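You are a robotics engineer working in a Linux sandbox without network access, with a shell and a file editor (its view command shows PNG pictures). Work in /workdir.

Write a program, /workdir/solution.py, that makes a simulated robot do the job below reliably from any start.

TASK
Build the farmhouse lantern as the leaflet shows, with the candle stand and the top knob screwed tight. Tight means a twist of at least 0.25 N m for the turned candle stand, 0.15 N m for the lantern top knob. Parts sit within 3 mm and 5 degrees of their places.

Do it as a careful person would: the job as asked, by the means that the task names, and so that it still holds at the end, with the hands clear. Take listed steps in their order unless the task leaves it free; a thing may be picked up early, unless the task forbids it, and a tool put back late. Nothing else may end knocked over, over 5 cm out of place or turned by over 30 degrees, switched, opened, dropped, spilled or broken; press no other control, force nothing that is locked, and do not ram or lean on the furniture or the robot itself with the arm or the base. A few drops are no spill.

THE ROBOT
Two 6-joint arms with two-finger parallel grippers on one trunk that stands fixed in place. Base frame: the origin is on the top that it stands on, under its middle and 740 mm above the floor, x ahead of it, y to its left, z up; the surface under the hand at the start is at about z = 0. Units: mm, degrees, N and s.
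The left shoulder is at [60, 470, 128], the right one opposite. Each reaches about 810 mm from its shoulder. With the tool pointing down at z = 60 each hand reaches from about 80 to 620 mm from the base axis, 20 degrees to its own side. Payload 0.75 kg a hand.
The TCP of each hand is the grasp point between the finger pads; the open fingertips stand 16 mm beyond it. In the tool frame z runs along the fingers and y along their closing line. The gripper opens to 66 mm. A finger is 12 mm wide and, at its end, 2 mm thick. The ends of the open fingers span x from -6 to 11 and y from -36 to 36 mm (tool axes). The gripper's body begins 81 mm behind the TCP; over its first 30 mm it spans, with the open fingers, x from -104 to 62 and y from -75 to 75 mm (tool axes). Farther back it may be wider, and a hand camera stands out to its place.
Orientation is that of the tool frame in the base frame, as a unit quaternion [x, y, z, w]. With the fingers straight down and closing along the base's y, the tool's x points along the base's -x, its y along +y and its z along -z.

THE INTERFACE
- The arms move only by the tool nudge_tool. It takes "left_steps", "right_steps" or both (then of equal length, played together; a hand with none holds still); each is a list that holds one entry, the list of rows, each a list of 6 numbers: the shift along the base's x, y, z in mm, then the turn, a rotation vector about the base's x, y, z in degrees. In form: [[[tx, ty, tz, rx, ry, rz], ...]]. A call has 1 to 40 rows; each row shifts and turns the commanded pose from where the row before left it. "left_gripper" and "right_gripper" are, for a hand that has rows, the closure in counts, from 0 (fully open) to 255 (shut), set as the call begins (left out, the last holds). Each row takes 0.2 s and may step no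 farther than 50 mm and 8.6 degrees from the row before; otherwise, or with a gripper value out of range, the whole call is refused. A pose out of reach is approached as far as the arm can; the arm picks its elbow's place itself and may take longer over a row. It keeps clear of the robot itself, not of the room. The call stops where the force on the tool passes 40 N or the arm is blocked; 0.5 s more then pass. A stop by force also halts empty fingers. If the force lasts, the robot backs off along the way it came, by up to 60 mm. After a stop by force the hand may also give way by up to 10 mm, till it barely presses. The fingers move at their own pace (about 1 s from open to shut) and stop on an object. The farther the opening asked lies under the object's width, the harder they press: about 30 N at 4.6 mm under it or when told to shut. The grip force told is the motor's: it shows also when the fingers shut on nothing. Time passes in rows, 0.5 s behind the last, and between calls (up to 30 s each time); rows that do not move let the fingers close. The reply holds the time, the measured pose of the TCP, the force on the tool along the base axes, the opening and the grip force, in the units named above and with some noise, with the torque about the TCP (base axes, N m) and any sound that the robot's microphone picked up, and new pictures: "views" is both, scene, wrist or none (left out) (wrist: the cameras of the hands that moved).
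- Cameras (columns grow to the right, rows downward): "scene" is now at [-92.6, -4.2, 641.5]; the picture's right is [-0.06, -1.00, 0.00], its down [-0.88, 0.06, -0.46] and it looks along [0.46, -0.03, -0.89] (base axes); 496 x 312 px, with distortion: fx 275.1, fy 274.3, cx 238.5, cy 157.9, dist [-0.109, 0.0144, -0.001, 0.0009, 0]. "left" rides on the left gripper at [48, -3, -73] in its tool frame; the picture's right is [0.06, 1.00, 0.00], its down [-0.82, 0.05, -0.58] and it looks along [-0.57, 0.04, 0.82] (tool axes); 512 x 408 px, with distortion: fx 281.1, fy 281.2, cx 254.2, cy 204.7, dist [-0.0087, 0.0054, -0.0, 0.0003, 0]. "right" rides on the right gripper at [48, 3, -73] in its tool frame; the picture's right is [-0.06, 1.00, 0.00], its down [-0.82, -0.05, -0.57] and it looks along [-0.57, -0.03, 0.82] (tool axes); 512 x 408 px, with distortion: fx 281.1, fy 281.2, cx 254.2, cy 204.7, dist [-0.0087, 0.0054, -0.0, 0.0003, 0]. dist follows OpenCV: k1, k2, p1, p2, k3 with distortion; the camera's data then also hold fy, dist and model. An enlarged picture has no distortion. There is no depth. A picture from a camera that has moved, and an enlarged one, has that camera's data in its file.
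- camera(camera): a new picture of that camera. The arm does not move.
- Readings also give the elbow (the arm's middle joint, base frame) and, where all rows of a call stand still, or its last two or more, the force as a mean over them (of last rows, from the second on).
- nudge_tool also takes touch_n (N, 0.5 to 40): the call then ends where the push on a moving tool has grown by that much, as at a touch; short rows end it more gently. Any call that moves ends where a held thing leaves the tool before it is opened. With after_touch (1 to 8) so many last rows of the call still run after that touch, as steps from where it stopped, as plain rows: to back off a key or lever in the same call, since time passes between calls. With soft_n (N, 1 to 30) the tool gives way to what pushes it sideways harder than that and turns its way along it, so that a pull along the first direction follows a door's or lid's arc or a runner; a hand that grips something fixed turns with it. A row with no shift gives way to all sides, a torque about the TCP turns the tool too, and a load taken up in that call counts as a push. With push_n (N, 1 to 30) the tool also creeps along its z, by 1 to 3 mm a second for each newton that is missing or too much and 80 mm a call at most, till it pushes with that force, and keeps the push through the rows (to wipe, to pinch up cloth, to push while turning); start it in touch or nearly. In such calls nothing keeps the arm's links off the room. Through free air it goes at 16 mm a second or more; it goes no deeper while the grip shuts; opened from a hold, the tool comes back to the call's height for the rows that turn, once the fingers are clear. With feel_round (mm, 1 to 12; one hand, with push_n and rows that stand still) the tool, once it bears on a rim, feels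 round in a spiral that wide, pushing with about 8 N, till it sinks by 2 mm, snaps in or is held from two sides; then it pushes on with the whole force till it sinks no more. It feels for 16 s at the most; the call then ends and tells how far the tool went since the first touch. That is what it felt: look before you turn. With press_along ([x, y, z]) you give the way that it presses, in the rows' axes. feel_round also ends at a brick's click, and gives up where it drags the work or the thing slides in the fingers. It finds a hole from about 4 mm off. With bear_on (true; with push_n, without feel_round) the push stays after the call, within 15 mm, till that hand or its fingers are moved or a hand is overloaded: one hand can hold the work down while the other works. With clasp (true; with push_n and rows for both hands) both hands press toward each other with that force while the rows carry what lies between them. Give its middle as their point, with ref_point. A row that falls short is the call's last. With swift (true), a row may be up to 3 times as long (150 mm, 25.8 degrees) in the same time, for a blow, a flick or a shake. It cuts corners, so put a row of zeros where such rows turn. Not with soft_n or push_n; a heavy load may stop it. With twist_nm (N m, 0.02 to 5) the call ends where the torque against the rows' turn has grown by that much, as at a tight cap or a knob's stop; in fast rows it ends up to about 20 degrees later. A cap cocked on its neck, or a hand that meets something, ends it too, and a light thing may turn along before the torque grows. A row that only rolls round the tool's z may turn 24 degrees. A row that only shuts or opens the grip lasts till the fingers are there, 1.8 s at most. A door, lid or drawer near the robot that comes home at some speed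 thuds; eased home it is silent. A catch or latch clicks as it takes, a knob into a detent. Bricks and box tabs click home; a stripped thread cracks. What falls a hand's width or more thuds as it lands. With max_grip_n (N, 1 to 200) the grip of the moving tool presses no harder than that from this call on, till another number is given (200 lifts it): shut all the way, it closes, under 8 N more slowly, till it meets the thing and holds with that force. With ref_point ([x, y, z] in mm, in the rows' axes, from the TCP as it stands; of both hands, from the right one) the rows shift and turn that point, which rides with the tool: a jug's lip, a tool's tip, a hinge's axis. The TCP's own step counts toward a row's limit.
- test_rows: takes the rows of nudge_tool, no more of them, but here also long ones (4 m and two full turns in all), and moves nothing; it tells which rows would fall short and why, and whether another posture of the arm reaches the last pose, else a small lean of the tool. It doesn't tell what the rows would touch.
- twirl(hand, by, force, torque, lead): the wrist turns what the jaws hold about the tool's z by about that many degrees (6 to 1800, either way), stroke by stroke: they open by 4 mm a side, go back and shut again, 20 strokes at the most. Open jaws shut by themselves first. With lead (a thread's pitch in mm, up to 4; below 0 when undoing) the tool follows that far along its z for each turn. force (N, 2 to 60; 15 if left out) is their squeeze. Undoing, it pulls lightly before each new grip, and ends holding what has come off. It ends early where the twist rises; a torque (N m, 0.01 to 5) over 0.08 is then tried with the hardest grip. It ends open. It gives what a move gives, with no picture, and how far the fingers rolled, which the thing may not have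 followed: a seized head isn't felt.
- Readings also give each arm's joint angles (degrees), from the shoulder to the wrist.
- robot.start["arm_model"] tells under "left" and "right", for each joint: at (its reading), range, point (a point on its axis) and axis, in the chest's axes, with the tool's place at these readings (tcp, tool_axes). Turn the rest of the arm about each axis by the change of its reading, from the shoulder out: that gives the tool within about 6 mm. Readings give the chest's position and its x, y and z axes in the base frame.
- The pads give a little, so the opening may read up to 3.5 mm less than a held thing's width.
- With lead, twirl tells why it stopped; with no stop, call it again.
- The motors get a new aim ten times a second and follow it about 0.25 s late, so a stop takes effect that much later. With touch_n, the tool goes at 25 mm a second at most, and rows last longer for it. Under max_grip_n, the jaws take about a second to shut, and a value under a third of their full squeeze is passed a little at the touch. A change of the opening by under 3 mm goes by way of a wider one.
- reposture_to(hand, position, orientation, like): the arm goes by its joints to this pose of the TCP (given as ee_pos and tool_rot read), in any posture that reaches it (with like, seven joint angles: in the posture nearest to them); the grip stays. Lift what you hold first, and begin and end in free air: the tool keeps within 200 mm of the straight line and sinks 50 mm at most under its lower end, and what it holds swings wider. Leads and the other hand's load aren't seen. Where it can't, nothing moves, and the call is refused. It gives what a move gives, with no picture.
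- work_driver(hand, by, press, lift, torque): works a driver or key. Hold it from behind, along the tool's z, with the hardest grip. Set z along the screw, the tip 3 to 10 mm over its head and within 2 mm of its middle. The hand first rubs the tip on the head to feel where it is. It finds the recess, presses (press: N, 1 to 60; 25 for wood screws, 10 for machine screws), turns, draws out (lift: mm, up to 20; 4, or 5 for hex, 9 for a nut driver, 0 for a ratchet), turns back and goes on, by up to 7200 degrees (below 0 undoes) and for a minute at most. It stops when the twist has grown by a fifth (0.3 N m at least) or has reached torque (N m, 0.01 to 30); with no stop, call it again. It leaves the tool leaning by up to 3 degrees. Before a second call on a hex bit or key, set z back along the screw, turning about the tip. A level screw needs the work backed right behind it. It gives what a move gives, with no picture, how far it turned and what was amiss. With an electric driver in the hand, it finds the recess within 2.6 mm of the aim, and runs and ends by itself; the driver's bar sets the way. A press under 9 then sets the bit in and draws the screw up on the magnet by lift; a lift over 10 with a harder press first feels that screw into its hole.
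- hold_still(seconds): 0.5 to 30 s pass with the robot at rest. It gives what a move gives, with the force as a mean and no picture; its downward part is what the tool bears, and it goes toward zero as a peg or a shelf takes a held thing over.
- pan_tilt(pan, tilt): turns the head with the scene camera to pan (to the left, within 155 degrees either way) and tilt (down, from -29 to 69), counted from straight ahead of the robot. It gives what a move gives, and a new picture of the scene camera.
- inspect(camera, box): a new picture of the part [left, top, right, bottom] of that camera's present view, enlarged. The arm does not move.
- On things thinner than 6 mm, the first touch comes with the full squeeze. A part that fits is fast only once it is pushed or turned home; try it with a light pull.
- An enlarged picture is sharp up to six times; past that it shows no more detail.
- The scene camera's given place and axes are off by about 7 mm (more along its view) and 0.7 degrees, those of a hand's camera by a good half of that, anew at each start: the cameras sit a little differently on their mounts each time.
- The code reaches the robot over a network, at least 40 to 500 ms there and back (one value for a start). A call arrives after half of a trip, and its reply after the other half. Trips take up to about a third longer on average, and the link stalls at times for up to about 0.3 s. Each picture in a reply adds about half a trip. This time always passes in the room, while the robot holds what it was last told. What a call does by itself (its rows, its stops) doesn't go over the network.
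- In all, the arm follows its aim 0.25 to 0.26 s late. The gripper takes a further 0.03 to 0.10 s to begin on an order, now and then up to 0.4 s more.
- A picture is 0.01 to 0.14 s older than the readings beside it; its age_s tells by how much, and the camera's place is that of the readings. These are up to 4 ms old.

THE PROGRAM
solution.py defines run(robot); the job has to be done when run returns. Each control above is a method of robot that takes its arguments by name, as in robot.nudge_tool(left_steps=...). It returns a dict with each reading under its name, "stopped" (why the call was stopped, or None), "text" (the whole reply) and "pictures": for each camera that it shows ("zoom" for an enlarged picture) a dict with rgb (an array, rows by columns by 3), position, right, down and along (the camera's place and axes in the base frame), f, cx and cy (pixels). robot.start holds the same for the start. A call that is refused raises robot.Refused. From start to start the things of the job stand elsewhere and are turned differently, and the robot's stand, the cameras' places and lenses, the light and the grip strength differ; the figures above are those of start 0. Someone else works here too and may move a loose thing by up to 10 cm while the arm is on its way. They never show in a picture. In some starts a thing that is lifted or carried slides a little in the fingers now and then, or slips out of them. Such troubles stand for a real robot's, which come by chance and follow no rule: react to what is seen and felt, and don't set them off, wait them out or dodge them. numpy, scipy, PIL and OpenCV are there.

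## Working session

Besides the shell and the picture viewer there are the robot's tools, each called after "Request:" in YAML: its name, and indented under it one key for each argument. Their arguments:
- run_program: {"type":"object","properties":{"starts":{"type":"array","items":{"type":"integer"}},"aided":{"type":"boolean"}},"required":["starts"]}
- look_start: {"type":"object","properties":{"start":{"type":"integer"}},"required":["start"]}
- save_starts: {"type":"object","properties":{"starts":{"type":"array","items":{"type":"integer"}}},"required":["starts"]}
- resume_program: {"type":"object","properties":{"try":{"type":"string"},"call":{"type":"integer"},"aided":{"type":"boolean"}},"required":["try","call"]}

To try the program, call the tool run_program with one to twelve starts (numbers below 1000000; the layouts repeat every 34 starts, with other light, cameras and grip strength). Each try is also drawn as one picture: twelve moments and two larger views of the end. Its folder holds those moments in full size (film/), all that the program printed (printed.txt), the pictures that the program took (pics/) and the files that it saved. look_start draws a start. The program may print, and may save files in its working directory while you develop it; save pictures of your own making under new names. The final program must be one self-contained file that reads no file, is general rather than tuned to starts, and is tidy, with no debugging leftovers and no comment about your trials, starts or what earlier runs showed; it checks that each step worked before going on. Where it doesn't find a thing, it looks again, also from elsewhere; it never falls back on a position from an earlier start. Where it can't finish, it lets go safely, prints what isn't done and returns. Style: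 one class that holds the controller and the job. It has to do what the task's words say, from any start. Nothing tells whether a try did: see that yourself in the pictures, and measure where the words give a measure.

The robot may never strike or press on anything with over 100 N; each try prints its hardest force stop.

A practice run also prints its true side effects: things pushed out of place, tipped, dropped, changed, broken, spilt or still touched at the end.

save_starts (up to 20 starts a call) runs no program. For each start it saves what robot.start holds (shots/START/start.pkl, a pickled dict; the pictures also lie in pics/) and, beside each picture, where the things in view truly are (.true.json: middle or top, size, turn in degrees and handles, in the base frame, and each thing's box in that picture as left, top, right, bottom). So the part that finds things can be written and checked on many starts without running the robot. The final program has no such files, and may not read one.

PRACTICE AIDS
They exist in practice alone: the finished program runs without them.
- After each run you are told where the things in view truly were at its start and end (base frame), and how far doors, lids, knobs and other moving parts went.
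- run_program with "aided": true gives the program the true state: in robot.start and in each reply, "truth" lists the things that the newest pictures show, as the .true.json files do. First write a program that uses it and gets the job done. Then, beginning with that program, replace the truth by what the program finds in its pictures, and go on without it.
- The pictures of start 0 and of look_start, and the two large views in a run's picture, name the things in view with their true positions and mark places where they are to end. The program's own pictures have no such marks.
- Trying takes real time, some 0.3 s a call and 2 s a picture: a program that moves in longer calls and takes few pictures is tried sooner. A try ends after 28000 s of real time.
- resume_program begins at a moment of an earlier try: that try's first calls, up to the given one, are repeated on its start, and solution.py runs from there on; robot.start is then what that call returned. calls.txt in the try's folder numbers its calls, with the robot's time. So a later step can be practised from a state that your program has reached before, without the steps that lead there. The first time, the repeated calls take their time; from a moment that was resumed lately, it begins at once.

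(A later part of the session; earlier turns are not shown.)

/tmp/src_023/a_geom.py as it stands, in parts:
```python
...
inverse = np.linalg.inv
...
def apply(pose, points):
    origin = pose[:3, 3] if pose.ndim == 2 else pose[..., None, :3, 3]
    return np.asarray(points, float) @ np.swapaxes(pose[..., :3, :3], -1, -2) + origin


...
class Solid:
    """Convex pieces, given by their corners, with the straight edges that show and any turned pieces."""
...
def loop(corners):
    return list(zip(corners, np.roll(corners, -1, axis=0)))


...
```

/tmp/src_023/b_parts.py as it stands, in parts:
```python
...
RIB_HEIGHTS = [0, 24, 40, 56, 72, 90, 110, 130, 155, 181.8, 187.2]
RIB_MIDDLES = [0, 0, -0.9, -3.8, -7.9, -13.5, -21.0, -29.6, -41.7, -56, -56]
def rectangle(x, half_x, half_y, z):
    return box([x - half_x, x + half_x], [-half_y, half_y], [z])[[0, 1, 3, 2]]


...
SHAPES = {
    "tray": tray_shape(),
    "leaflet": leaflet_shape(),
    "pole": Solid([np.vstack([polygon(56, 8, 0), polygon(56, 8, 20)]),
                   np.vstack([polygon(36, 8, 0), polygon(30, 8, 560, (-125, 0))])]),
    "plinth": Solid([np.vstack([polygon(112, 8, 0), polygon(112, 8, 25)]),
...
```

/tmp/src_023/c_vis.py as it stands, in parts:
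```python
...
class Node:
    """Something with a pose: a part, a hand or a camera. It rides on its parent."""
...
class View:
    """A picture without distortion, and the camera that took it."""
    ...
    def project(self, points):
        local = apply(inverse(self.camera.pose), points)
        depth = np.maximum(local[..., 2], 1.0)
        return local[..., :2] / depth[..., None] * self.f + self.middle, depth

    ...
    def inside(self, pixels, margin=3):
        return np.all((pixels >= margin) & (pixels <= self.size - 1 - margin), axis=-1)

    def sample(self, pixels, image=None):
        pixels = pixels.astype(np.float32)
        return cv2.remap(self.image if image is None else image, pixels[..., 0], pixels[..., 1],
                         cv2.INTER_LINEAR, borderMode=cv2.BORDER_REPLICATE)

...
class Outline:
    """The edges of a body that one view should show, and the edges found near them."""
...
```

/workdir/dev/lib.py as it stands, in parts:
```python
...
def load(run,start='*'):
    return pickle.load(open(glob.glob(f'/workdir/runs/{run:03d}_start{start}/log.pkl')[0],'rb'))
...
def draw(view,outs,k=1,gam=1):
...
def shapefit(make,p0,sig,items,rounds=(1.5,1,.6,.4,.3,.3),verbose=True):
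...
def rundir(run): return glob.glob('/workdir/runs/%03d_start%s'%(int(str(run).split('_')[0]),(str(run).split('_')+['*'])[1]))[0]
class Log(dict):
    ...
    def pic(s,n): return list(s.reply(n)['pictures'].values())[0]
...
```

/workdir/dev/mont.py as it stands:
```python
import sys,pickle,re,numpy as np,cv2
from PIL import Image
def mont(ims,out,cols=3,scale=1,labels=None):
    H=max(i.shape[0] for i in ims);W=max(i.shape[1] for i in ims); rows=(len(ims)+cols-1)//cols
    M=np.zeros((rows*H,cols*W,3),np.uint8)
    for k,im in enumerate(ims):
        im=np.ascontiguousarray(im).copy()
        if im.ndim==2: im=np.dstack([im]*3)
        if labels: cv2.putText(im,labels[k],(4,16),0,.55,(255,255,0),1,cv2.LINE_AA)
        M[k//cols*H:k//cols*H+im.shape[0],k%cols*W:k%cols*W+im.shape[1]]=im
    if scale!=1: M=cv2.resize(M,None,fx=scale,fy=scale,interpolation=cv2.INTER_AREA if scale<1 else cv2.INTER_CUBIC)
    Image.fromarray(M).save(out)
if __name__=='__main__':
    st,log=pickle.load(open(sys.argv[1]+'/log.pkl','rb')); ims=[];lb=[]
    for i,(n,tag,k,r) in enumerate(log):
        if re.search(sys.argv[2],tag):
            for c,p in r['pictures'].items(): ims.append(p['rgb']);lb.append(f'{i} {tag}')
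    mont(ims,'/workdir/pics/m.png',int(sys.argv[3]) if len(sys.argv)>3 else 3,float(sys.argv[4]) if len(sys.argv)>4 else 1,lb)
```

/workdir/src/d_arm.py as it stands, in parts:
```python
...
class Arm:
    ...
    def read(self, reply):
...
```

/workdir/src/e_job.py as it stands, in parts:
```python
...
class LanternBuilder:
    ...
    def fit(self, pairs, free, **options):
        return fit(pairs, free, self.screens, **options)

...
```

```bash
cd /workdir/dev; cat > t16.py <<'E'
from lib import *
HS=[3,24,32,40,48,56,72,90,110,130,155,181.8,187.2]
def make(p):
    hx=lambda z:np.interp(z,[3,40,90,140,187],p[:5]); hy=p[5]; mid=np.r_[0,p[6:17],p[16]]
    body=[rectangle(0,p[0]-p[18],hy-p[19],0)]+[rectangle(x,hx(z),hy,z) for x,z in zip(mid,[p[17]]+HS[1:-2]+[p[20],p[21]])]
    tenon=[rectangle(mid[-1]+p[25],h,h,z) for h,z in ((p[22],p[21]-.2),(p[22],p[23]),(p[24],200))]
    pieces,lines=[],loop(body[0])+loop(body[1])+loop(body[-1])+loop(tenon[-1])
    for s in (body,tenon):
        for lo,hi in zip(s,s[1:]): pieces.append(np.vstack([lo,hi])); lines+=list(zip(lo,hi))
    return Solid(pieces,lines,pitch=1.5)
p0=[6.3]*5+[8.2]+list(np.interp(HS[1:-1],RIB_HEIGHTS,RIB_MIDDLES))+[2.5,2,2,181.8,187.2,5.45,194,2.5,0]
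sig=[.5]*6+[.1]+[.7]*10+[1,1,1,1,1,.5,1,1,.3]
items=[]
for run in ('023_3','024_1','024_5'):
    L=Log(run)
    for f in sorted(glob.glob(rundir(run)+'/st/p*.pkl')):
        n,cam,pose=pickle.load(open(f,'rb')); x=Node('rib',pose,SHAPES['rib']); x.pivot=x.shape.middle
        v=View(L.pic(n),Node('c',cam)); items.append((v,x,[2,2,1.5,.4,.4,1]))
        print(n,v.f,np.round(pose[2,3],1),(Outline(v,x).points[:,2].min().round(),Outline(v,x).points[:,2].max().round()),end='; ')
    del L
p,outs=shapefit(make,p0,sig,items)
mont([draw(o.view,[o],1.6,.7) for o in outs[::3][:6]],'/workdir/pics/m.png',3,.75)
E
python3 t16.py
```

```text
245 308.4 13.9 (np.float64(3.0), np.float64(200.0)); 247 280.2 14.9 (np.float64(3.0), np.float64(200.0)); 298 309.4 13.0 (np.float64(6.0), np.float64(200.0)); 300 280.2 14.7 (np.float64(0.0), np.float64(196.0)); 454 280.2 13.2 (np.float64(0.0), np.float64(200.0)); 456 299.2 13.4 (np.float64(0.0), np.float64(170.0)); 500 280.2 13.6 (np.float64(0.0), np.float64(200.0)); 502 280.2 13.0 (np.float64(0.0), np.float64(180.0)); 534 293.9 13.7 (np.float64(0.0), np.float64(200.0)); 536 283.4 12.8 (np.float64(0.0), np.float64(178.0)); 444 289.9 13.4 (np.float64(0.0), np.float64(200.0)); 446 280.2 13.5 (np.float64(0.0), np.float64(187.0)); 494 284.5 13.8 (np.float64(0.0), np.float64(200.0)); 496 291.4 14.1 (np.float64(0.0), np.float64(178.0)); 807 297.0 13.7 (np.float64(0.0), np.float64(200.0)); 809 280.2 13.5 (np.float64(0.0), np.float64(189.0)); [  6.22   6.11   6.41   6.4    6.22   6.97  -0.01  -0.16  -0.95  -2.17  -3.74  -7.64 -13.24 -20.78 -29.44 -41.67 -56.46   2.14   1.04   1.83 182.6  187.66   5.41 193.91
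   2.26   0.31] 
 sd [0.03 0.03 0.03 0.03 0.05 0.23 0.05 0.07 0.08 0.09 0.1  0.13 0.16 0.2  0.24 0.29 0.35 0.23 0.12 0.65 0.34 0.33 0.07 0.35 0.22 0.12] 
 support [0.84, 0.86, 0.92, 0.82, 0.97, 0.93, 0.98, 1.0, 0.99, 1.0, 0.97, 0.98, 0.97, 0.99, 0.99, 0.99]
```

View /workdir/pics/m.png

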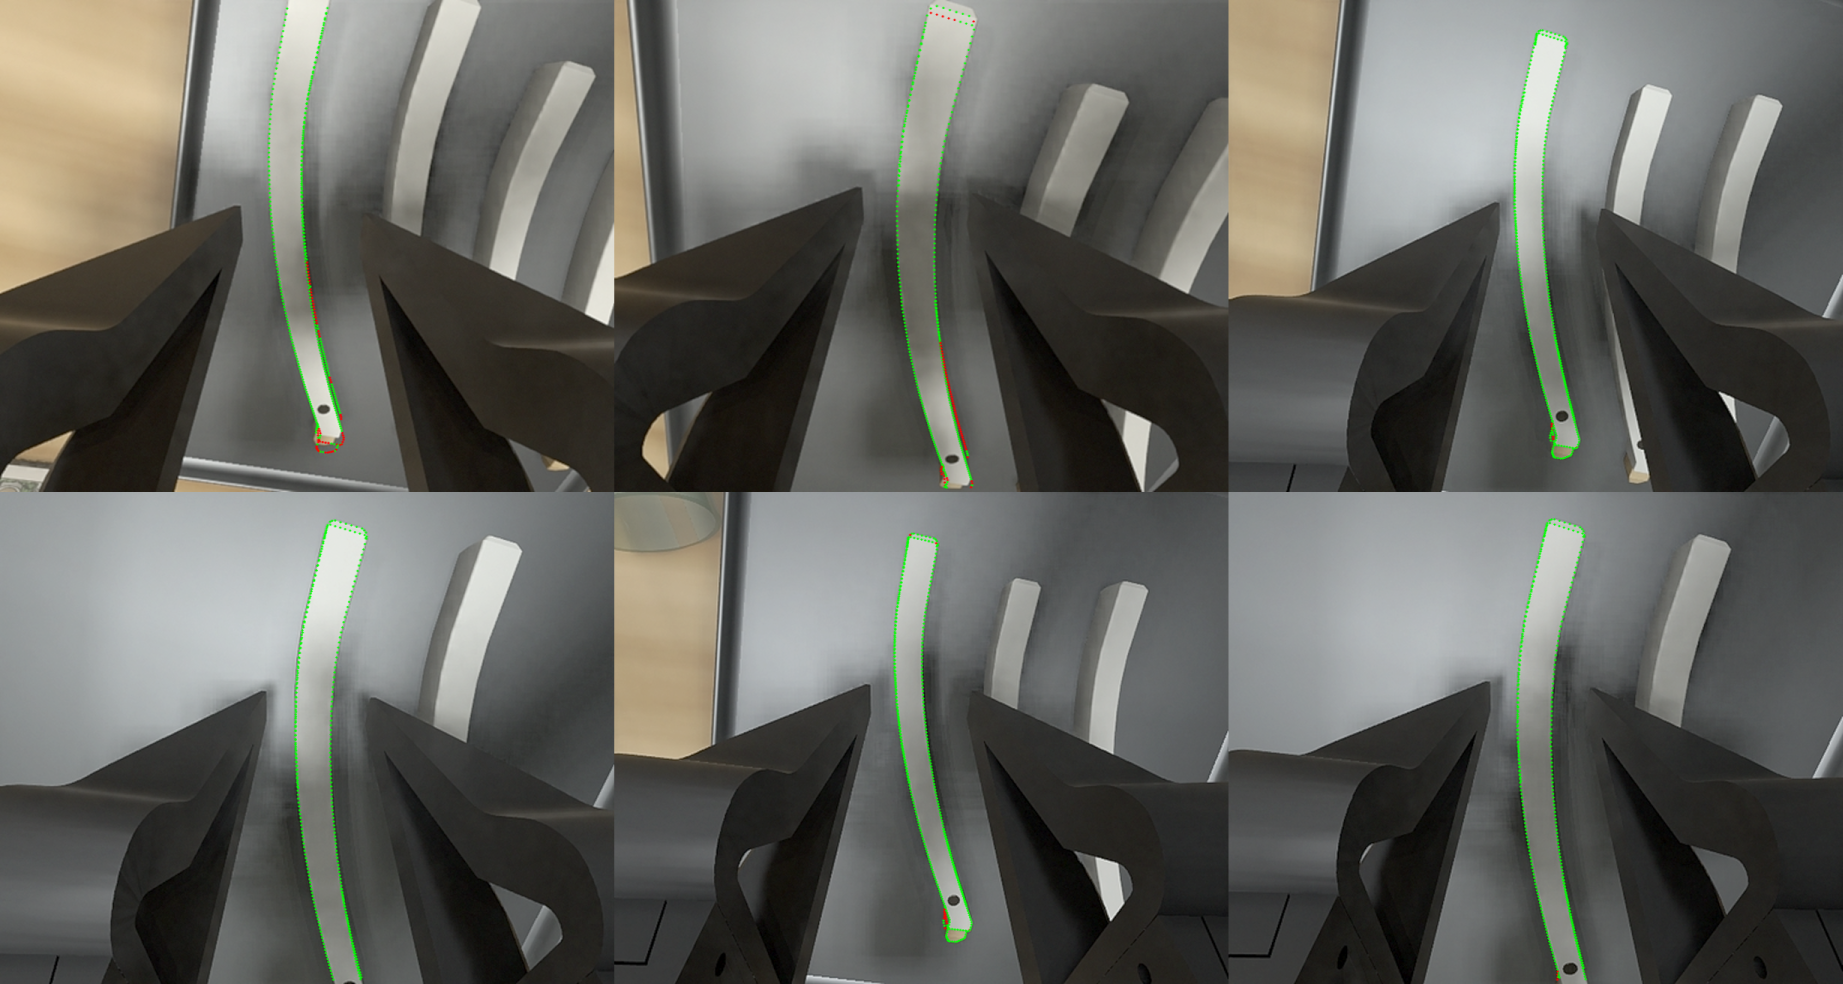

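```bash
cd /workdir/dev; cat > t17.py <<'E'
exec(open('t16.py').read().split('p,outs=shapefit')[0].replace("print(n,v.f","0 and print(n,v.f"))
p=np.array([6.22,6.11,6.41,6.4,6.22,8,-0.01,-0.16,-0.95,-2.17,-3.74,-7.64,-13.24,-20.78,-29.44,-41.67,-56.46,2.14,1.04,1.83,182.6,187.66,5.41,193.91,2.26,0.31])
ims=[]
for v,x,fr in items[4:]:
    x.shape=make(p); fit([(v,x)],{x:fr},widths=(.8,.4))
    s=np.sign(apply(inverse(x.pose),v.camera.place)[1]); X,Z=np.meshgrid(np.arange(-66,-34,.1),np.arange(150,204,.1))
    px=v.project(apply(x.pose,np.dstack([X,0*X+8*s,Z])))[0]; im=v.sample(px,v.rgb)
    if v.inside(px[300,160]):
        g=im.mean(2); m=(g<np.percentile(g[100:300,130:230],80)*.55)&(np.abs(X-np.interp(Z,RIB_HEIGHTS,RIB_MIDDLES))<4.5)&(Z<180)
        print(s,X[m].mean().round(2),Z[m].mean().round(2),np.sqrt(m.sum()/np.pi).round(1)/10); ims.append(im[::-1])
mont(ims[:6],'/workdir/pics/m.png',6,.7)
E
python3 t17.py
```

```text
-1.0 -49.46 169.61 3.2399999999999998
-1.0 -49.41 169.49 3.2700000000000005
-1.0 -49.51 169.67 3.2399999999999998
-1.0 -49.37 169.39 3.2600000000000002
-1.0 -49.39 169.49 3.2700000000000005
-1.0 -49.46 169.57 3.2700000000000005
```

```bash
cd /workdir && ls -la . src dev && wc -l src/*.py && cat build.py
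```

```text
.:
total 144
drwxr-xr-x  8 agent agent  4096 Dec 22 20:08 .
drwxr-xr-x 22 root  root   4096 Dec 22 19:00 ..
-rw-r--r--  1 agent agent   352 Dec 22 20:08 build.py
drwxr-xr-x  3 agent agent  4096 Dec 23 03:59 dev
drwxr-xr-x  2 agent agent  4096 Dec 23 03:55 pics
drwxr-xr-x 39 agent agent  4096 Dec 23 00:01 runs
drwxr-xr-x 19 agent agent  4096 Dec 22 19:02 shots
-rw-r--r--  1 agent agent 98375 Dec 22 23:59 solution.py
drwxr-xr-x  2 agent agent  4096 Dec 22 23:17 src
drwxr-xr-x  3 agent agent  4096 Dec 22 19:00 start0

dev:
total 296
drwxr-xr-x 3 agent agent  4096 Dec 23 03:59 .
drwxr-xr-x 8 agent agent  4096 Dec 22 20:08 ..
drwxr-xr-x 2 agent agent  4096 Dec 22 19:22 __pycache__
-rw-r--r-- 1 agent agent  2234 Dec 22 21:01 a.txt
-rw-r--r-- 1 agent agent  1029 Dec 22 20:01 b.txt
-rw-r--r-- 1 agent agent  2590 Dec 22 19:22 base.py
-rw-r--r-- 1 agent agent  1528 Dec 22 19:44 c1.py
-rw-r--r-- 1 agent agent  1440 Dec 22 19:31 c2.py
-rw-r--r-- 1 agent agent   965 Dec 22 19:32 c3.py
-rw-r--r-- 1 agent agent   485 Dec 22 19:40 c4.py
-rw-r--r-- 1 agent agent   393 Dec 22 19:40 c5.py
-rw-r--r-- 1 agent agent 53256 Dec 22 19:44 cal.pkl
-rw-r--r-- 1 agent agent  1327 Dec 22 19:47 d1.py
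-rw-r--r-- 1 agent agent  2026 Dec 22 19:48 d2.py
-rw-r--r-- 1 agent agent  2293 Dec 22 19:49 d3.py
-rw-r--r-- 1 agent agent  2282 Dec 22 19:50 d4.py
-rw-r--r-- 1 agent agent  1810 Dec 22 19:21 g1.py
-rw-r--r-- 1 agent agent  1704 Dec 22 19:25 g2.py
-rw-r--r-- 1 agent agent  2675 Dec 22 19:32 g3.py
-rw-r--r-- 1 agent agent  2299 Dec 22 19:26 g4.py
-rw-r--r-- 1 agent agent  3013 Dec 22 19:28 g5.py
-rw-r--r-- 1 agent agent  1143 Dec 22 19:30 g6.py
-rw-r--r-- 1 agent agent   491 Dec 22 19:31 g7.py
-rw-r--r-- 1 agent agent  8067 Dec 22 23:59 harness.py
-rw-r--r-- 1 agent agent  4100 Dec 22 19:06 kin.py
-rw-r--r-- 1 agent agent  5342 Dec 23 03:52 lib.py
-rw-r--r-- 1 agent agent  1068 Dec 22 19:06 mont.py
-rw-r--r-- 1 agent agent   715 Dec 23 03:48 ov.py
-rw-r--r-- 1 agent agent  1595 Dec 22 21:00 p1.py
-rw-r--r-- 1 agent agent  1034 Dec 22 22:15 p2.py
-rw-r--r-- 1 agent agent  1113 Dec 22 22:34 p3.py
-rw-r--r-- 1 agent agent   986 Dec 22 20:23 plot.py
-rw-r--r-- 1 agent agent  1224 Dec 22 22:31 replay.py
-rw-r--r-- 1 agent agent  1663 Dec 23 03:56 replay2.py
-rw-r--r-- 1 agent agent  1131 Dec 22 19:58 t1.py
-rw-r--r-- 1 agent agent   280 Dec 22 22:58 t10.py
-rw-r--r-- 1 agent agent   843 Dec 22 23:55 t11.py
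-rw-r--r-- 1 agent agent   894 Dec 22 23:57 t12.py
-rw-r--r-- 1 agent agent   764 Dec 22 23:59 t13.py
-rw-r--r-- 1 agent agent   825 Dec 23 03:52 t14.py
-rw-r--r-- 1 agent agent  1283 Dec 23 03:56 t15.py
-rw-r--r-- 1 agent agent  1347 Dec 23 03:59 t16.py
-rw-r--r-- 1 agent agent   866 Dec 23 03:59 t17.py
-rw-r--r-- 1 agent agent   489 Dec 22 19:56 t2.py
-rw-r--r-- 1 agent agent  1266 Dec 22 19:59 t3.py
-rw-r--r-- 1 agent agent  1125 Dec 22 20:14 t4.py
-rw-r--r-- 1 agent agent   582 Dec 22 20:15 t5.py
-rw-r--r-- 1 agent agent   829 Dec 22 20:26 t6.py
-rw-r--r-- 1 agent agent   386 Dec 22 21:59 t7.py
-rw-r--r-- 1 agent agent   873 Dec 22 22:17 t8.py
-rw-r--r-- 1 agent agent  1096 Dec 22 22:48 t9.py
-rw-r--r-- 1 agent agent   679 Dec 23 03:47 tk.py
-rwxr-xr-x 1 agent agent   383 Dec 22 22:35 tr.sh
-rw-r--r-- 1 agent agent  1444 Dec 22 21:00 x1.py
-rw-r--r-- 1 agent agent   578 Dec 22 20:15 x2.py
-rw-r--r-- 1 agent agent  1273 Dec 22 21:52 x3.py
-rw-r--r-- 1 agent agent   802 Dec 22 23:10 x4.py
-rw-r--r-- 1 agent agent   119 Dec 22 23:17 x5.py

src:
total 112
drwxr-xr-x 2 agent agent  4096 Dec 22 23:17 .
drwxr-xr-x 8 agent agent  4096 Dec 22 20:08 ..
-rw-r--r-- 1 agent agent 10609 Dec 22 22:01 a_geom.py
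-rw-r--r-- 1 agent agent  5560 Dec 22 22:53 b_parts.py
-rw-r--r-- 1 agent agent 16547 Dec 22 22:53 c_vis.py
-rw-r--r-- 1 agent agent  8824 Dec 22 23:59 d_arm.py
-rw-r--r-- 1 agent agent 28451 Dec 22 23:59 e_job.py
-rw-r--r-- 1 agent agent 17528 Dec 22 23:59 f_steps.py
-rw-r--r-- 1 agent agent  2657 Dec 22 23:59 g_top.py
  241 src/a_geom.py
  108 src/b_parts.py
  318 src/c_vis.py
  142 src/d_arm.py
  507 src/e_job.py
  316 src/f_steps.py
   65 src/g_top.py
 1697 total
import sys,glob
s=''.join(open(f).read() for f in sorted(glob.glob('/workdir/src/*.py')))
if sys.argv[1]!='final':
    s+=open('/workdir/dev/harness.py').read()+'\nRESUME=%r\n'%((sys.argv[2],int(sys.argv[3])) if len(sys.argv)>2 else None,)+open('/workdir/dev/'+sys.argv[1]+'.py').read()
open('/workdir/solution.py','w').write(s); compile(s,'s','exec')
```

```bash
cd /workdir && cat src/a_geom.py src/b_parts.py
```

```text
"""Builds the farmhouse lantern with two arms, guided by edge models of its parts."""
import collections
import functools
import itertools

import cv2
import numpy as np
from scipy.optimize import least_squares
from scipy.sparse.csgraph import dijkstra
from scipy.spatial import ConvexHull
from scipy.spatial.transform import Rotation

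UP = np.array([0.0, 0.0, 1.0])
SIGHT = 30  # gaps wider than this are not told apart


# ---------------------------------------------------------------- rigid motions (mm, degrees)

def unit(v):
    v = np.asarray(v, float)
    return v / np.maximum(np.linalg.norm(v, axis=-1, keepdims=True), 1e-12)


def turn(vector):
    return cv2.Rodrigues(np.radians(np.asarray(vector, float)))[0]


def turn_of(rotation):
    return Rotation.from_matrix(rotation).as_rotvec(degrees=True)


def spin(axis, angle):
    """The rotation about one of the three axes; a stack of them for a stack of angles."""
    cos, sin = np.cos(np.radians(angle)), np.sin(np.radians(angle))
    i, j = (axis + 1) % 3, (axis + 2) % 3
    rotation = np.zeros(np.shape(angle) + (3, 3))
    rotation[..., axis, axis] = 1
    rotation[..., i, i] = rotation[..., j, j] = cos
    rotation[..., j, i], rotation[..., i, j] = sin, -sin
    return rotation


rot_x, rot_y, rot_z = (functools.partial(spin, axis) for axis in range(3))
inverse = np.linalg.inv


def frame(origin=(0, 0, 0), rotation=np.eye(3)):
    pose = np.zeros(np.broadcast_shapes(np.shape(origin)[:-1], rotation.shape[:-2]) + (4, 4))
    pose[..., :3, :3], pose[..., :3, 3], pose[..., 3, 3] = rotation, origin, 1
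    return pose


def apply(pose, points):
    origin = pose[:3, 3] if pose.ndim == 2 else pose[..., None, :3, 3]
    return np.asarray(points, float) @ np.swapaxes(pose[..., :3, :3], -1, -2) + origin


def shifted(pose, shift):
    return frame(pose[..., :3, 3] + shift, pose[..., :3, :3])


def stepped(pose, step):
    """The pose after a shift and a turn about its own origin, both in the outer axes."""
    return frame(pose[..., :3, 3] + step[:3], turn(step[3:]) @ pose[..., :3, :3])


def step_between(start, end):
    return np.r_[end[:3, 3] - start[:3, 3], turn_of(end[:3, :3] @ start[:3, :3].T)]


def heading_of(vector):
    return np.degrees(np.arctan2(vector[1], vector[0]))


def level(angle):
    return np.array([np.cos(np.radians(angle)), np.sin(np.radians(angle)), 0.0])


def wrapped(angle, period=360.0):
    return (angle + period / 2) % period - period / 2


def upright(pose, heading):
    """The pose with its z axis as it is, turned about that till its x axis has the heading."""
    return pose @ frame(rotation=rot_z(heading - heading_of(pose[:3, 0])))


def lean_of(pose):
    return np.degrees(np.arccos(np.clip(pose[2, 2], -1, 1)))


# ---------------------------------------------------------------- shapes

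class Lathe:
    """A body of revolution about z. The profile (r, z) runs anticlockwise round its section;
    a third entry marks a corner that shows as a ring."""

    def __init__(self, profile, clear=False, pitch=2.0, fewest=16):
        self.profile = np.array([p[:2] for p in profile], float)
        self.sharp = np.array([len(p) > 2 for p in profile])
        self.clear = clear
        self.radius, self.top = self.profile.max(axis=0)
        self.bottom = self.profile[:, 1].min()
        self.middle = UP * (self.top + self.bottom) / 2
        self.corners = np.vstack([polygon(r * np.cos(np.pi / 16), 16, z) for r, z in self.profile])
        along = np.roll(self.profile, -1, axis=0) - self.profile
        self.normals = unit(np.c_[along[:, 1], -along[:, 0]])
        counts = np.where(self.profile[:, 0] > 0, np.clip(6.3 * self.profile[:, 0] / pitch, fewest, 72), 0).astype(int)
        self.ring = np.repeat(np.arange(len(counts)), counts)
        self.ring_angle = np.concatenate([(np.arange(n) + 0.5) * 2 * np.pi / max(n, 1) for n in counts])
        counts = np.maximum(np.linalg.norm(along, axis=1) / pitch, 1).astype(int)
        self.side = np.repeat(np.arange(len(counts)), counts)
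        self.side_share = np.concatenate([(np.arange(n) + 0.5) / n for n in counts])[:, None]
        outline = np.round((self.profile - [0, self.bottom - SIGHT]) * 4).astype(np.int32)
        section = np.zeros(outline.max(axis=0)[::-1] + 4 * SIGHT, np.uint8)
        cv2.fillPoly(section, [outline], 1)
        self.field = (cv2.distanceTransform(1 - section, cv2.DIST_L2, 5) - cv2.distanceTransform(section, cv2.DIST_L2, 5)) / 4

    def cloud(self):
        return skin([self.corners], 10.0)

    def edges(self, eye):
        """Points and tangents of the rings and the outline as seen from the eye, and which of them count."""
        r, z = self.profile[self.ring].T
        cos, sin = np.cos(self.ring_angle), np.sin(self.ring_angle)
        radial = eye[0] * cos + eye[1] * sin - r
        after, before = self.normals[self.ring], self.normals[self.ring - 1]
        faces_after = after[:, 0] * radial + after[:, 1] * (eye[2] - z) > 0
        faces_before = before[:, 0] * radial + before[:, 1] * (eye[2] - z) > 0
        shows = np.where(self.sharp[self.ring], faces_after | faces_before | self.clear,
                         (faces_after != faces_before) & (not self.clear))
        points, tangents, valid = [np.c_[r * cos, r * sin, z]], [np.c_[-sin, cos, 0 * z]], [shows]
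        start, end = self.profile[self.side], np.roll(self.profile, -1, axis=0)[self.side]
        r, z = (start + self.side_share * (end - start)).T
        nr, nz = self.normals[self.side].T
        grazing = (nr * r + nz * (z - eye[2])) / ((nr + 1e-9) * max(np.hypot(eye[0], eye[1]), 1e-6))
        for sign in (1, -1):
            angle = np.arctan2(eye[1], eye[0]) + sign * np.arccos(np.clip(grazing, -1, 1))
            cos, sin = np.cos(angle), np.sin(angle)
            points.append(np.c_[r * cos, r * sin, z])
            tangents.append(np.c_[-nz * cos, -nz * sin, nr])
            valid.append((np.abs(grazing) < 0.97) & (nr > 0.1))
        return np.vstack(points), np.vstack(tangents), np.concatenate(valid)

    def hides(self, points, eye):
        hidden = np.zeros(len(points), bool)
        if self.clear:
            return hidden
        rays = unit(eye - points)
        size = np.hypot(self.radius, (self.top - self.bottom) / 2)
        nearest = ((self.middle - points) * rays).sum(axis=1)
        near = np.flatnonzero(np.linalg.norm(points + rays * nearest[:, None] - self.middle, axis=1) < size)
        reach = np.maximum(nearest[near, None] + np.arange(-size, size, 1.0), 0)
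        probes = points[near, None] + rays[near, None] * reach[..., None]
        hidden[near] = ((self.distance(probes) < -0.6) & (reach > 0.5)).any(axis=1)
        return hidden

    def distance(self, points):
        rows = np.clip((points[..., 2] - self.bottom + SIGHT) * 4 + 0.5, 0, self.field.shape[0] - 1).astype(int)
        columns = np.minimum(np.hypot(points[..., 0], points[..., 1]) * 4 + 0.5, self.field.shape[1] - 1).astype(int)
        return self.field[rows, columns]


class Solid:
    """Convex pieces, given by their corners, with the straight edges that show and any turned pieces."""

    def __init__(self, pieces, lines=(), turned=(), pitch=3.0, margin=-0.3):
        self.margin = margin
        self.pieces = list(pieces)
        self.corners = np.vstack(self.pieces + [piece.corners for piece in turned])
        self.middle = np.vstack(self.pieces).mean(axis=0)
        self.hulls = [np.unique(ConvexHull(piece).equations.round(6), axis=0) for piece in pieces]
        self.turned = list(turned)
        self.lines = np.array(lines, float).reshape(-1, 2, 3)
        counts = np.maximum(np.linalg.norm(self.lines[:, 1] - self.lines[:, 0], axis=1) / pitch, 1).astype(int)
        self.line = np.repeat(np.arange(len(counts)), counts)
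        self.share = np.array([(i + 0.5) / n for n in counts for i in range(n)]).reshape(-1, 1)

    def edges(self, eye):
        start, end = self.lines[self.line, 0], self.lines[self.line, 1]
        sets = [(start + self.share * (end - start), unit(end - start), np.ones(len(start), bool))]
        sets += [piece.edges(eye) for piece in self.turned]
        return tuple(np.concatenate(column) for column in zip(*sets))

    def cloud(self):
        return skin(self.pieces + [piece.corners for piece in self.turned], 10.0)

    def hides(self, points, eye):
        hidden = np.zeros(len(points), bool)
        for planes in self.hulls:
            if (planes[:, :3] @ eye + planes[:, 3]).max() < 5:
                continue
            outside = points @ planes[:, :3].T + planes[:, 3] - self.margin
            rate = (eye - points) @ planes[:, :3].T
            crossing = -outside / np.where(np.abs(rate) < 1e-9, 1e-9, rate)
            enter = np.where(rate < 0, crossing, 0).max(axis=1)
            hidden |= np.maximum(enter, 0) < np.where(rate < 0, 1, crossing).min(axis=1)
        for piece in self.turned:
            hidden |= piece.hides(points, eye)
        return hidden

    def distance(self, points):
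        gaps = [(points @ planes[:, :3].T + planes[:, 3]).max(axis=1) for planes in self.hulls]
        return np.min(gaps + [piece.distance(points) for piece in self.turned], axis=0)


def skin(pieces, pitch):
    """Points about a pitch apart all over the hulls of convex pieces."""
    points = [piece[ConvexHull(piece).vertices] for piece in pieces]
    for piece in pieces:
        for triangle in piece[ConvexHull(piece).simplices]:
            n = int(np.linalg.norm(triangle - np.roll(triangle, 1, axis=0), axis=1).max() / pitch) + 1
            points.append(np.array([(i, j, n - i - j) for i in range(n + 1) for j in range(n + 1 - i)]) / n @ triangle)
    corners, points = np.vstack(points[:len(pieces)]), np.vstack(points)
    return np.vstack([thinned(corners, 2.0), thinned(points, pitch)])


def thinned(points, pitch):
    return points[np.unique(np.round(points / pitch), axis=0, return_index=True)[1]]


def box(xs, ys, zs):
    return np.array(list(itertools.product(xs, ys, zs)), float)


def polygon(apothem, sides, z, middle=(0, 0)):
    return np.array([level((i + 0.5) * 360 / sides) * apothem / np.cos(np.pi / sides) + [*middle, z]
                     for i in range(sides)])


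def loop(corners):
    return list(zip(corners, np.roll(corners, -1, axis=0)))


def prism(apothem, sides, bottom, top):
    """The corners and the edges of an upright regular prism."""
    low, high = polygon(apothem, sides, bottom), polygon(apothem, sides, top)
    return np.vstack([low, high]), loop(low) + loop(high) + list(zip(low, high))


# ---------------------------------------------------------------- the parts and the hand

RING = "ring"
TRAY_BED = 4.0
FLOOR_FEET, FLOOR_TOP, STUD_TOP, MORTISE_RADIUS = 3.0, 29.0, 43.0, 74.0
BLOCK_TOP, ROD_TOP = 19.0, 68.0
RIB_HEIGHTS = [0, 24, 40, 56, 72, 90, 110, 130, 155, 181.8, 187.2]
RIB_MIDDLES = [0, 0, -0.9, -3.8, -7.9, -13.5, -21.0, -29.6, -41.7, -56, -56]


def rectangle(x, half_x, half_y, z):
    return box([x - half_x, x + half_x], [-half_y, half_y], [z])[[0, 1, 3, 2]]


def bolt(foot, top):
    return Lathe([(0, foot), (4, foot, RING), (4, top - 1), (3, top, RING), (0, top)])


def floor_shape():
    corners, lines = prism(95, 8, FLOOR_FEET, FLOOR_TOP)
    for angle in (0, 90, 180, 270):
        lines += loop(rectangle(MORTISE_RADIUS, 6.7, 8.7, FLOOR_TOP - 1.1) @ rot_z(angle).T)
    return Solid([corners - (corners[:, 2:] > FLOOR_FEET) * UP], lines, [bolt(FLOOR_TOP, STUD_TOP)])


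def block_shape():
    corners, lines = prism(29, 4, 0, BLOCK_TOP)
    return Solid([corners], lines, [bolt(BLOCK_TOP, ROD_TOP)], pitch=2.0)


def rib_shape():
    """A rib stands on its foot at the origin and bends toward -x."""
    body = [rectangle(0, 4.9, 6.6, 0), rectangle(0, 6.2, 8, 1.4)]
    body += [rectangle(x, 6.2, 8, z) for x, z in zip(RIB_MIDDLES[1:], RIB_HEIGHTS[1:])]
    tenon = [rectangle(RIB_MIDDLES[-1], half, half, z) for half, z in ((5.45, 187), (5.45, 194), (2.5, 200))]
    pieces, lines = [], loop(body[0]) + loop(body[-1]) + loop(tenon[-1])
    for sections in (body, tenon):
        for low, high in zip(sections, sections[1:]):
            pieces.append(np.vstack([low, high]))
            lines += list(zip(low, high))
    return Solid(pieces, lines)


def tray_shape():
    """The rim of a tray whose long side runs along x."""
    rims = [box([s * 147, s * 155], [-135, 135], [0, 14]) for s in (1, -1)]
    rims += [box([-155, 155], [s * 127, s * 135], [0, 14]) for s in (1, -1)]
    lines = [([s * 153.6, -115, 14], [s * 153.6, 115, 14]) for s in (1, -1)]
    lines += [([-135, s * 134, 14], [135, s * 134, 14]) for s in (1, -1)]
    return Solid(rims, lines, pitch=6.0)


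def leaflet_shape():
    """It stands on its lower edge, along y, and leans back toward +x."""
    face = np.array([[0, -210, 2], [0, 210, 2], [150, 210, 265], [150, -210, 265]], float)
    return Solid([np.vstack([face, box([0, 193], [-210, 210], [0])])], loop(face), pitch=6.0)


SHAPES = {
    "tray": tray_shape(),
    "leaflet": leaflet_shape(),
    "pole": Solid([np.vstack([polygon(56, 8, 0), polygon(56, 8, 20)]),
                   np.vstack([polygon(36, 8, 0), polygon(30, 8, 560, (-125, 0))])]),
    "plinth": Solid([np.vstack([polygon(112, 8, 0), polygon(112, 8, 25)]),
                     np.vstack([polygon(75, 8, 0), polygon(75, 8, 170)])]),
    "forearm": Solid([box([-25, 320], [-32, 32], [-25, 25])]),
    "floor": floor_shape(),
    "block": block_shape(),
    "rib": rib_shape(),
    "dish": Lathe([(4.5, 0, RING), (43.5, 0), (45.15, 1.45, RING), (46, 16, RING), (43, 16, RING), (42, 3.5),
                   (4.5, 3.5, RING)], clear=True, fewest=48),
    "stand": Lathe([(0, 12), (4.3, 12), (4.3, 0, RING), (26, 0, RING), (26, 4.9), (21.4, 10), (13.6, 14.4), (11.3, 19),
                    (11.3, 25), (12.7, 30.2), (29, 40, RING), (29, 54, RING), (26.4, 54, RING), (26.4, 46.3, RING),
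                    (18.2, 46.3, RING), (18.2, 40, RING), (0, 40)]),
    "votive": Lathe([(0, 0), (15.5, 0), (17, 1.1), (17, 42, RING), (14.5, 42, RING), (14.5, 39.6), (2, 39.6),
                     (3.8, 44.5), (2.4, 52), (0, 57)]),
    "chimney": Lathe([(22.1, 0, RING), (24.5, 0, RING), (24.5, 62, RING), (22.1, 62, RING)], clear=True),
    "roof": Lathe([(4.5, 0), (41.5, 0, RING), (41.5, 3, RING), (12, 3, RING), (12, 18, RING), (4.5, 18, RING)]),
    "ring": Lathe([(21 + 6.3 * np.cos(a), 7 + 6.3 * np.sin(a)) for a in np.radians(np.arange(-90, 270, 30))]),
    "bead": Lathe([(4.5, 0, RING), (6.9, 0.8), (10.2, 3), (11.95, 6.3), (12.5, 10), (11.95, 13.7), (10.2, 17),
                   (6.9, 19.2), (4.5, 20, RING)], pitch=1.5),
    "knob": Lathe([(0, 10), (4.2, 10), (4.2, 0, RING), (13.6, 0, RING), (13.6, 3.9, RING), (11.6, 5), (8.6, 8), (9.7, 12),
                   (12.8, 16), (15.55, 20), (15.55, 28), (14.05, 32), (9.9, 36), (5.2, 38.8), (0, 40)], pitch=1.5),
}


@functools.lru_cache(maxsize=None)
def hand_shape(opening):
    """The hand in the tool frame: two fingers, their carriages, the rail, the motor, the camera and a bracket."""
    inner = opening / 2
    finger = np.vstack([box([-2, 9], [inner, inner + 2.7], [15.5]), box([-21, 22], [inner + 4, inner + 22], [-30]),
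                        box([-31, 30], [inner + 7, inner + 30], [-58])])
    carriage = box([-31, 30], [inner + 7, inner + 30], [-81, -58])
    body = [box([-24, 24], [-64, 64], [-112, -81]), box([-36, 24], [-32, 32], [-215, -112]),
            box([24, 62], [-16, 16], [-102, -68]), box([-112, -24], [-25, 25], [-132, -80])]
    return Solid([piece * [1, side, 1] for piece in (finger, carriage) for side in (1, -1)] + body, margin=1.0)


def finger_edges(opening):
    """The edges of the fingers that their own camera sees."""
    lines = []
    for side in (1, -1):
        tip, heel, outer_tip, back, outer_back = (
            np.array([x, side * (opening / 2 + y), z]) for x, y, z in
            ((-1.1, 0, 15.3), (8.45, 0, 15.3), (8.45, 2.7, 15.3), (-21.35, 5.65, -40.3), (18, 21.2, -30.3)))
        lines += [(tip, back), (tip, heel), (outer_tip, outer_back)]
    return Solid([box([-1, 1], [-1, 1], [-200, -199])], lines, pitch=1.5)
```

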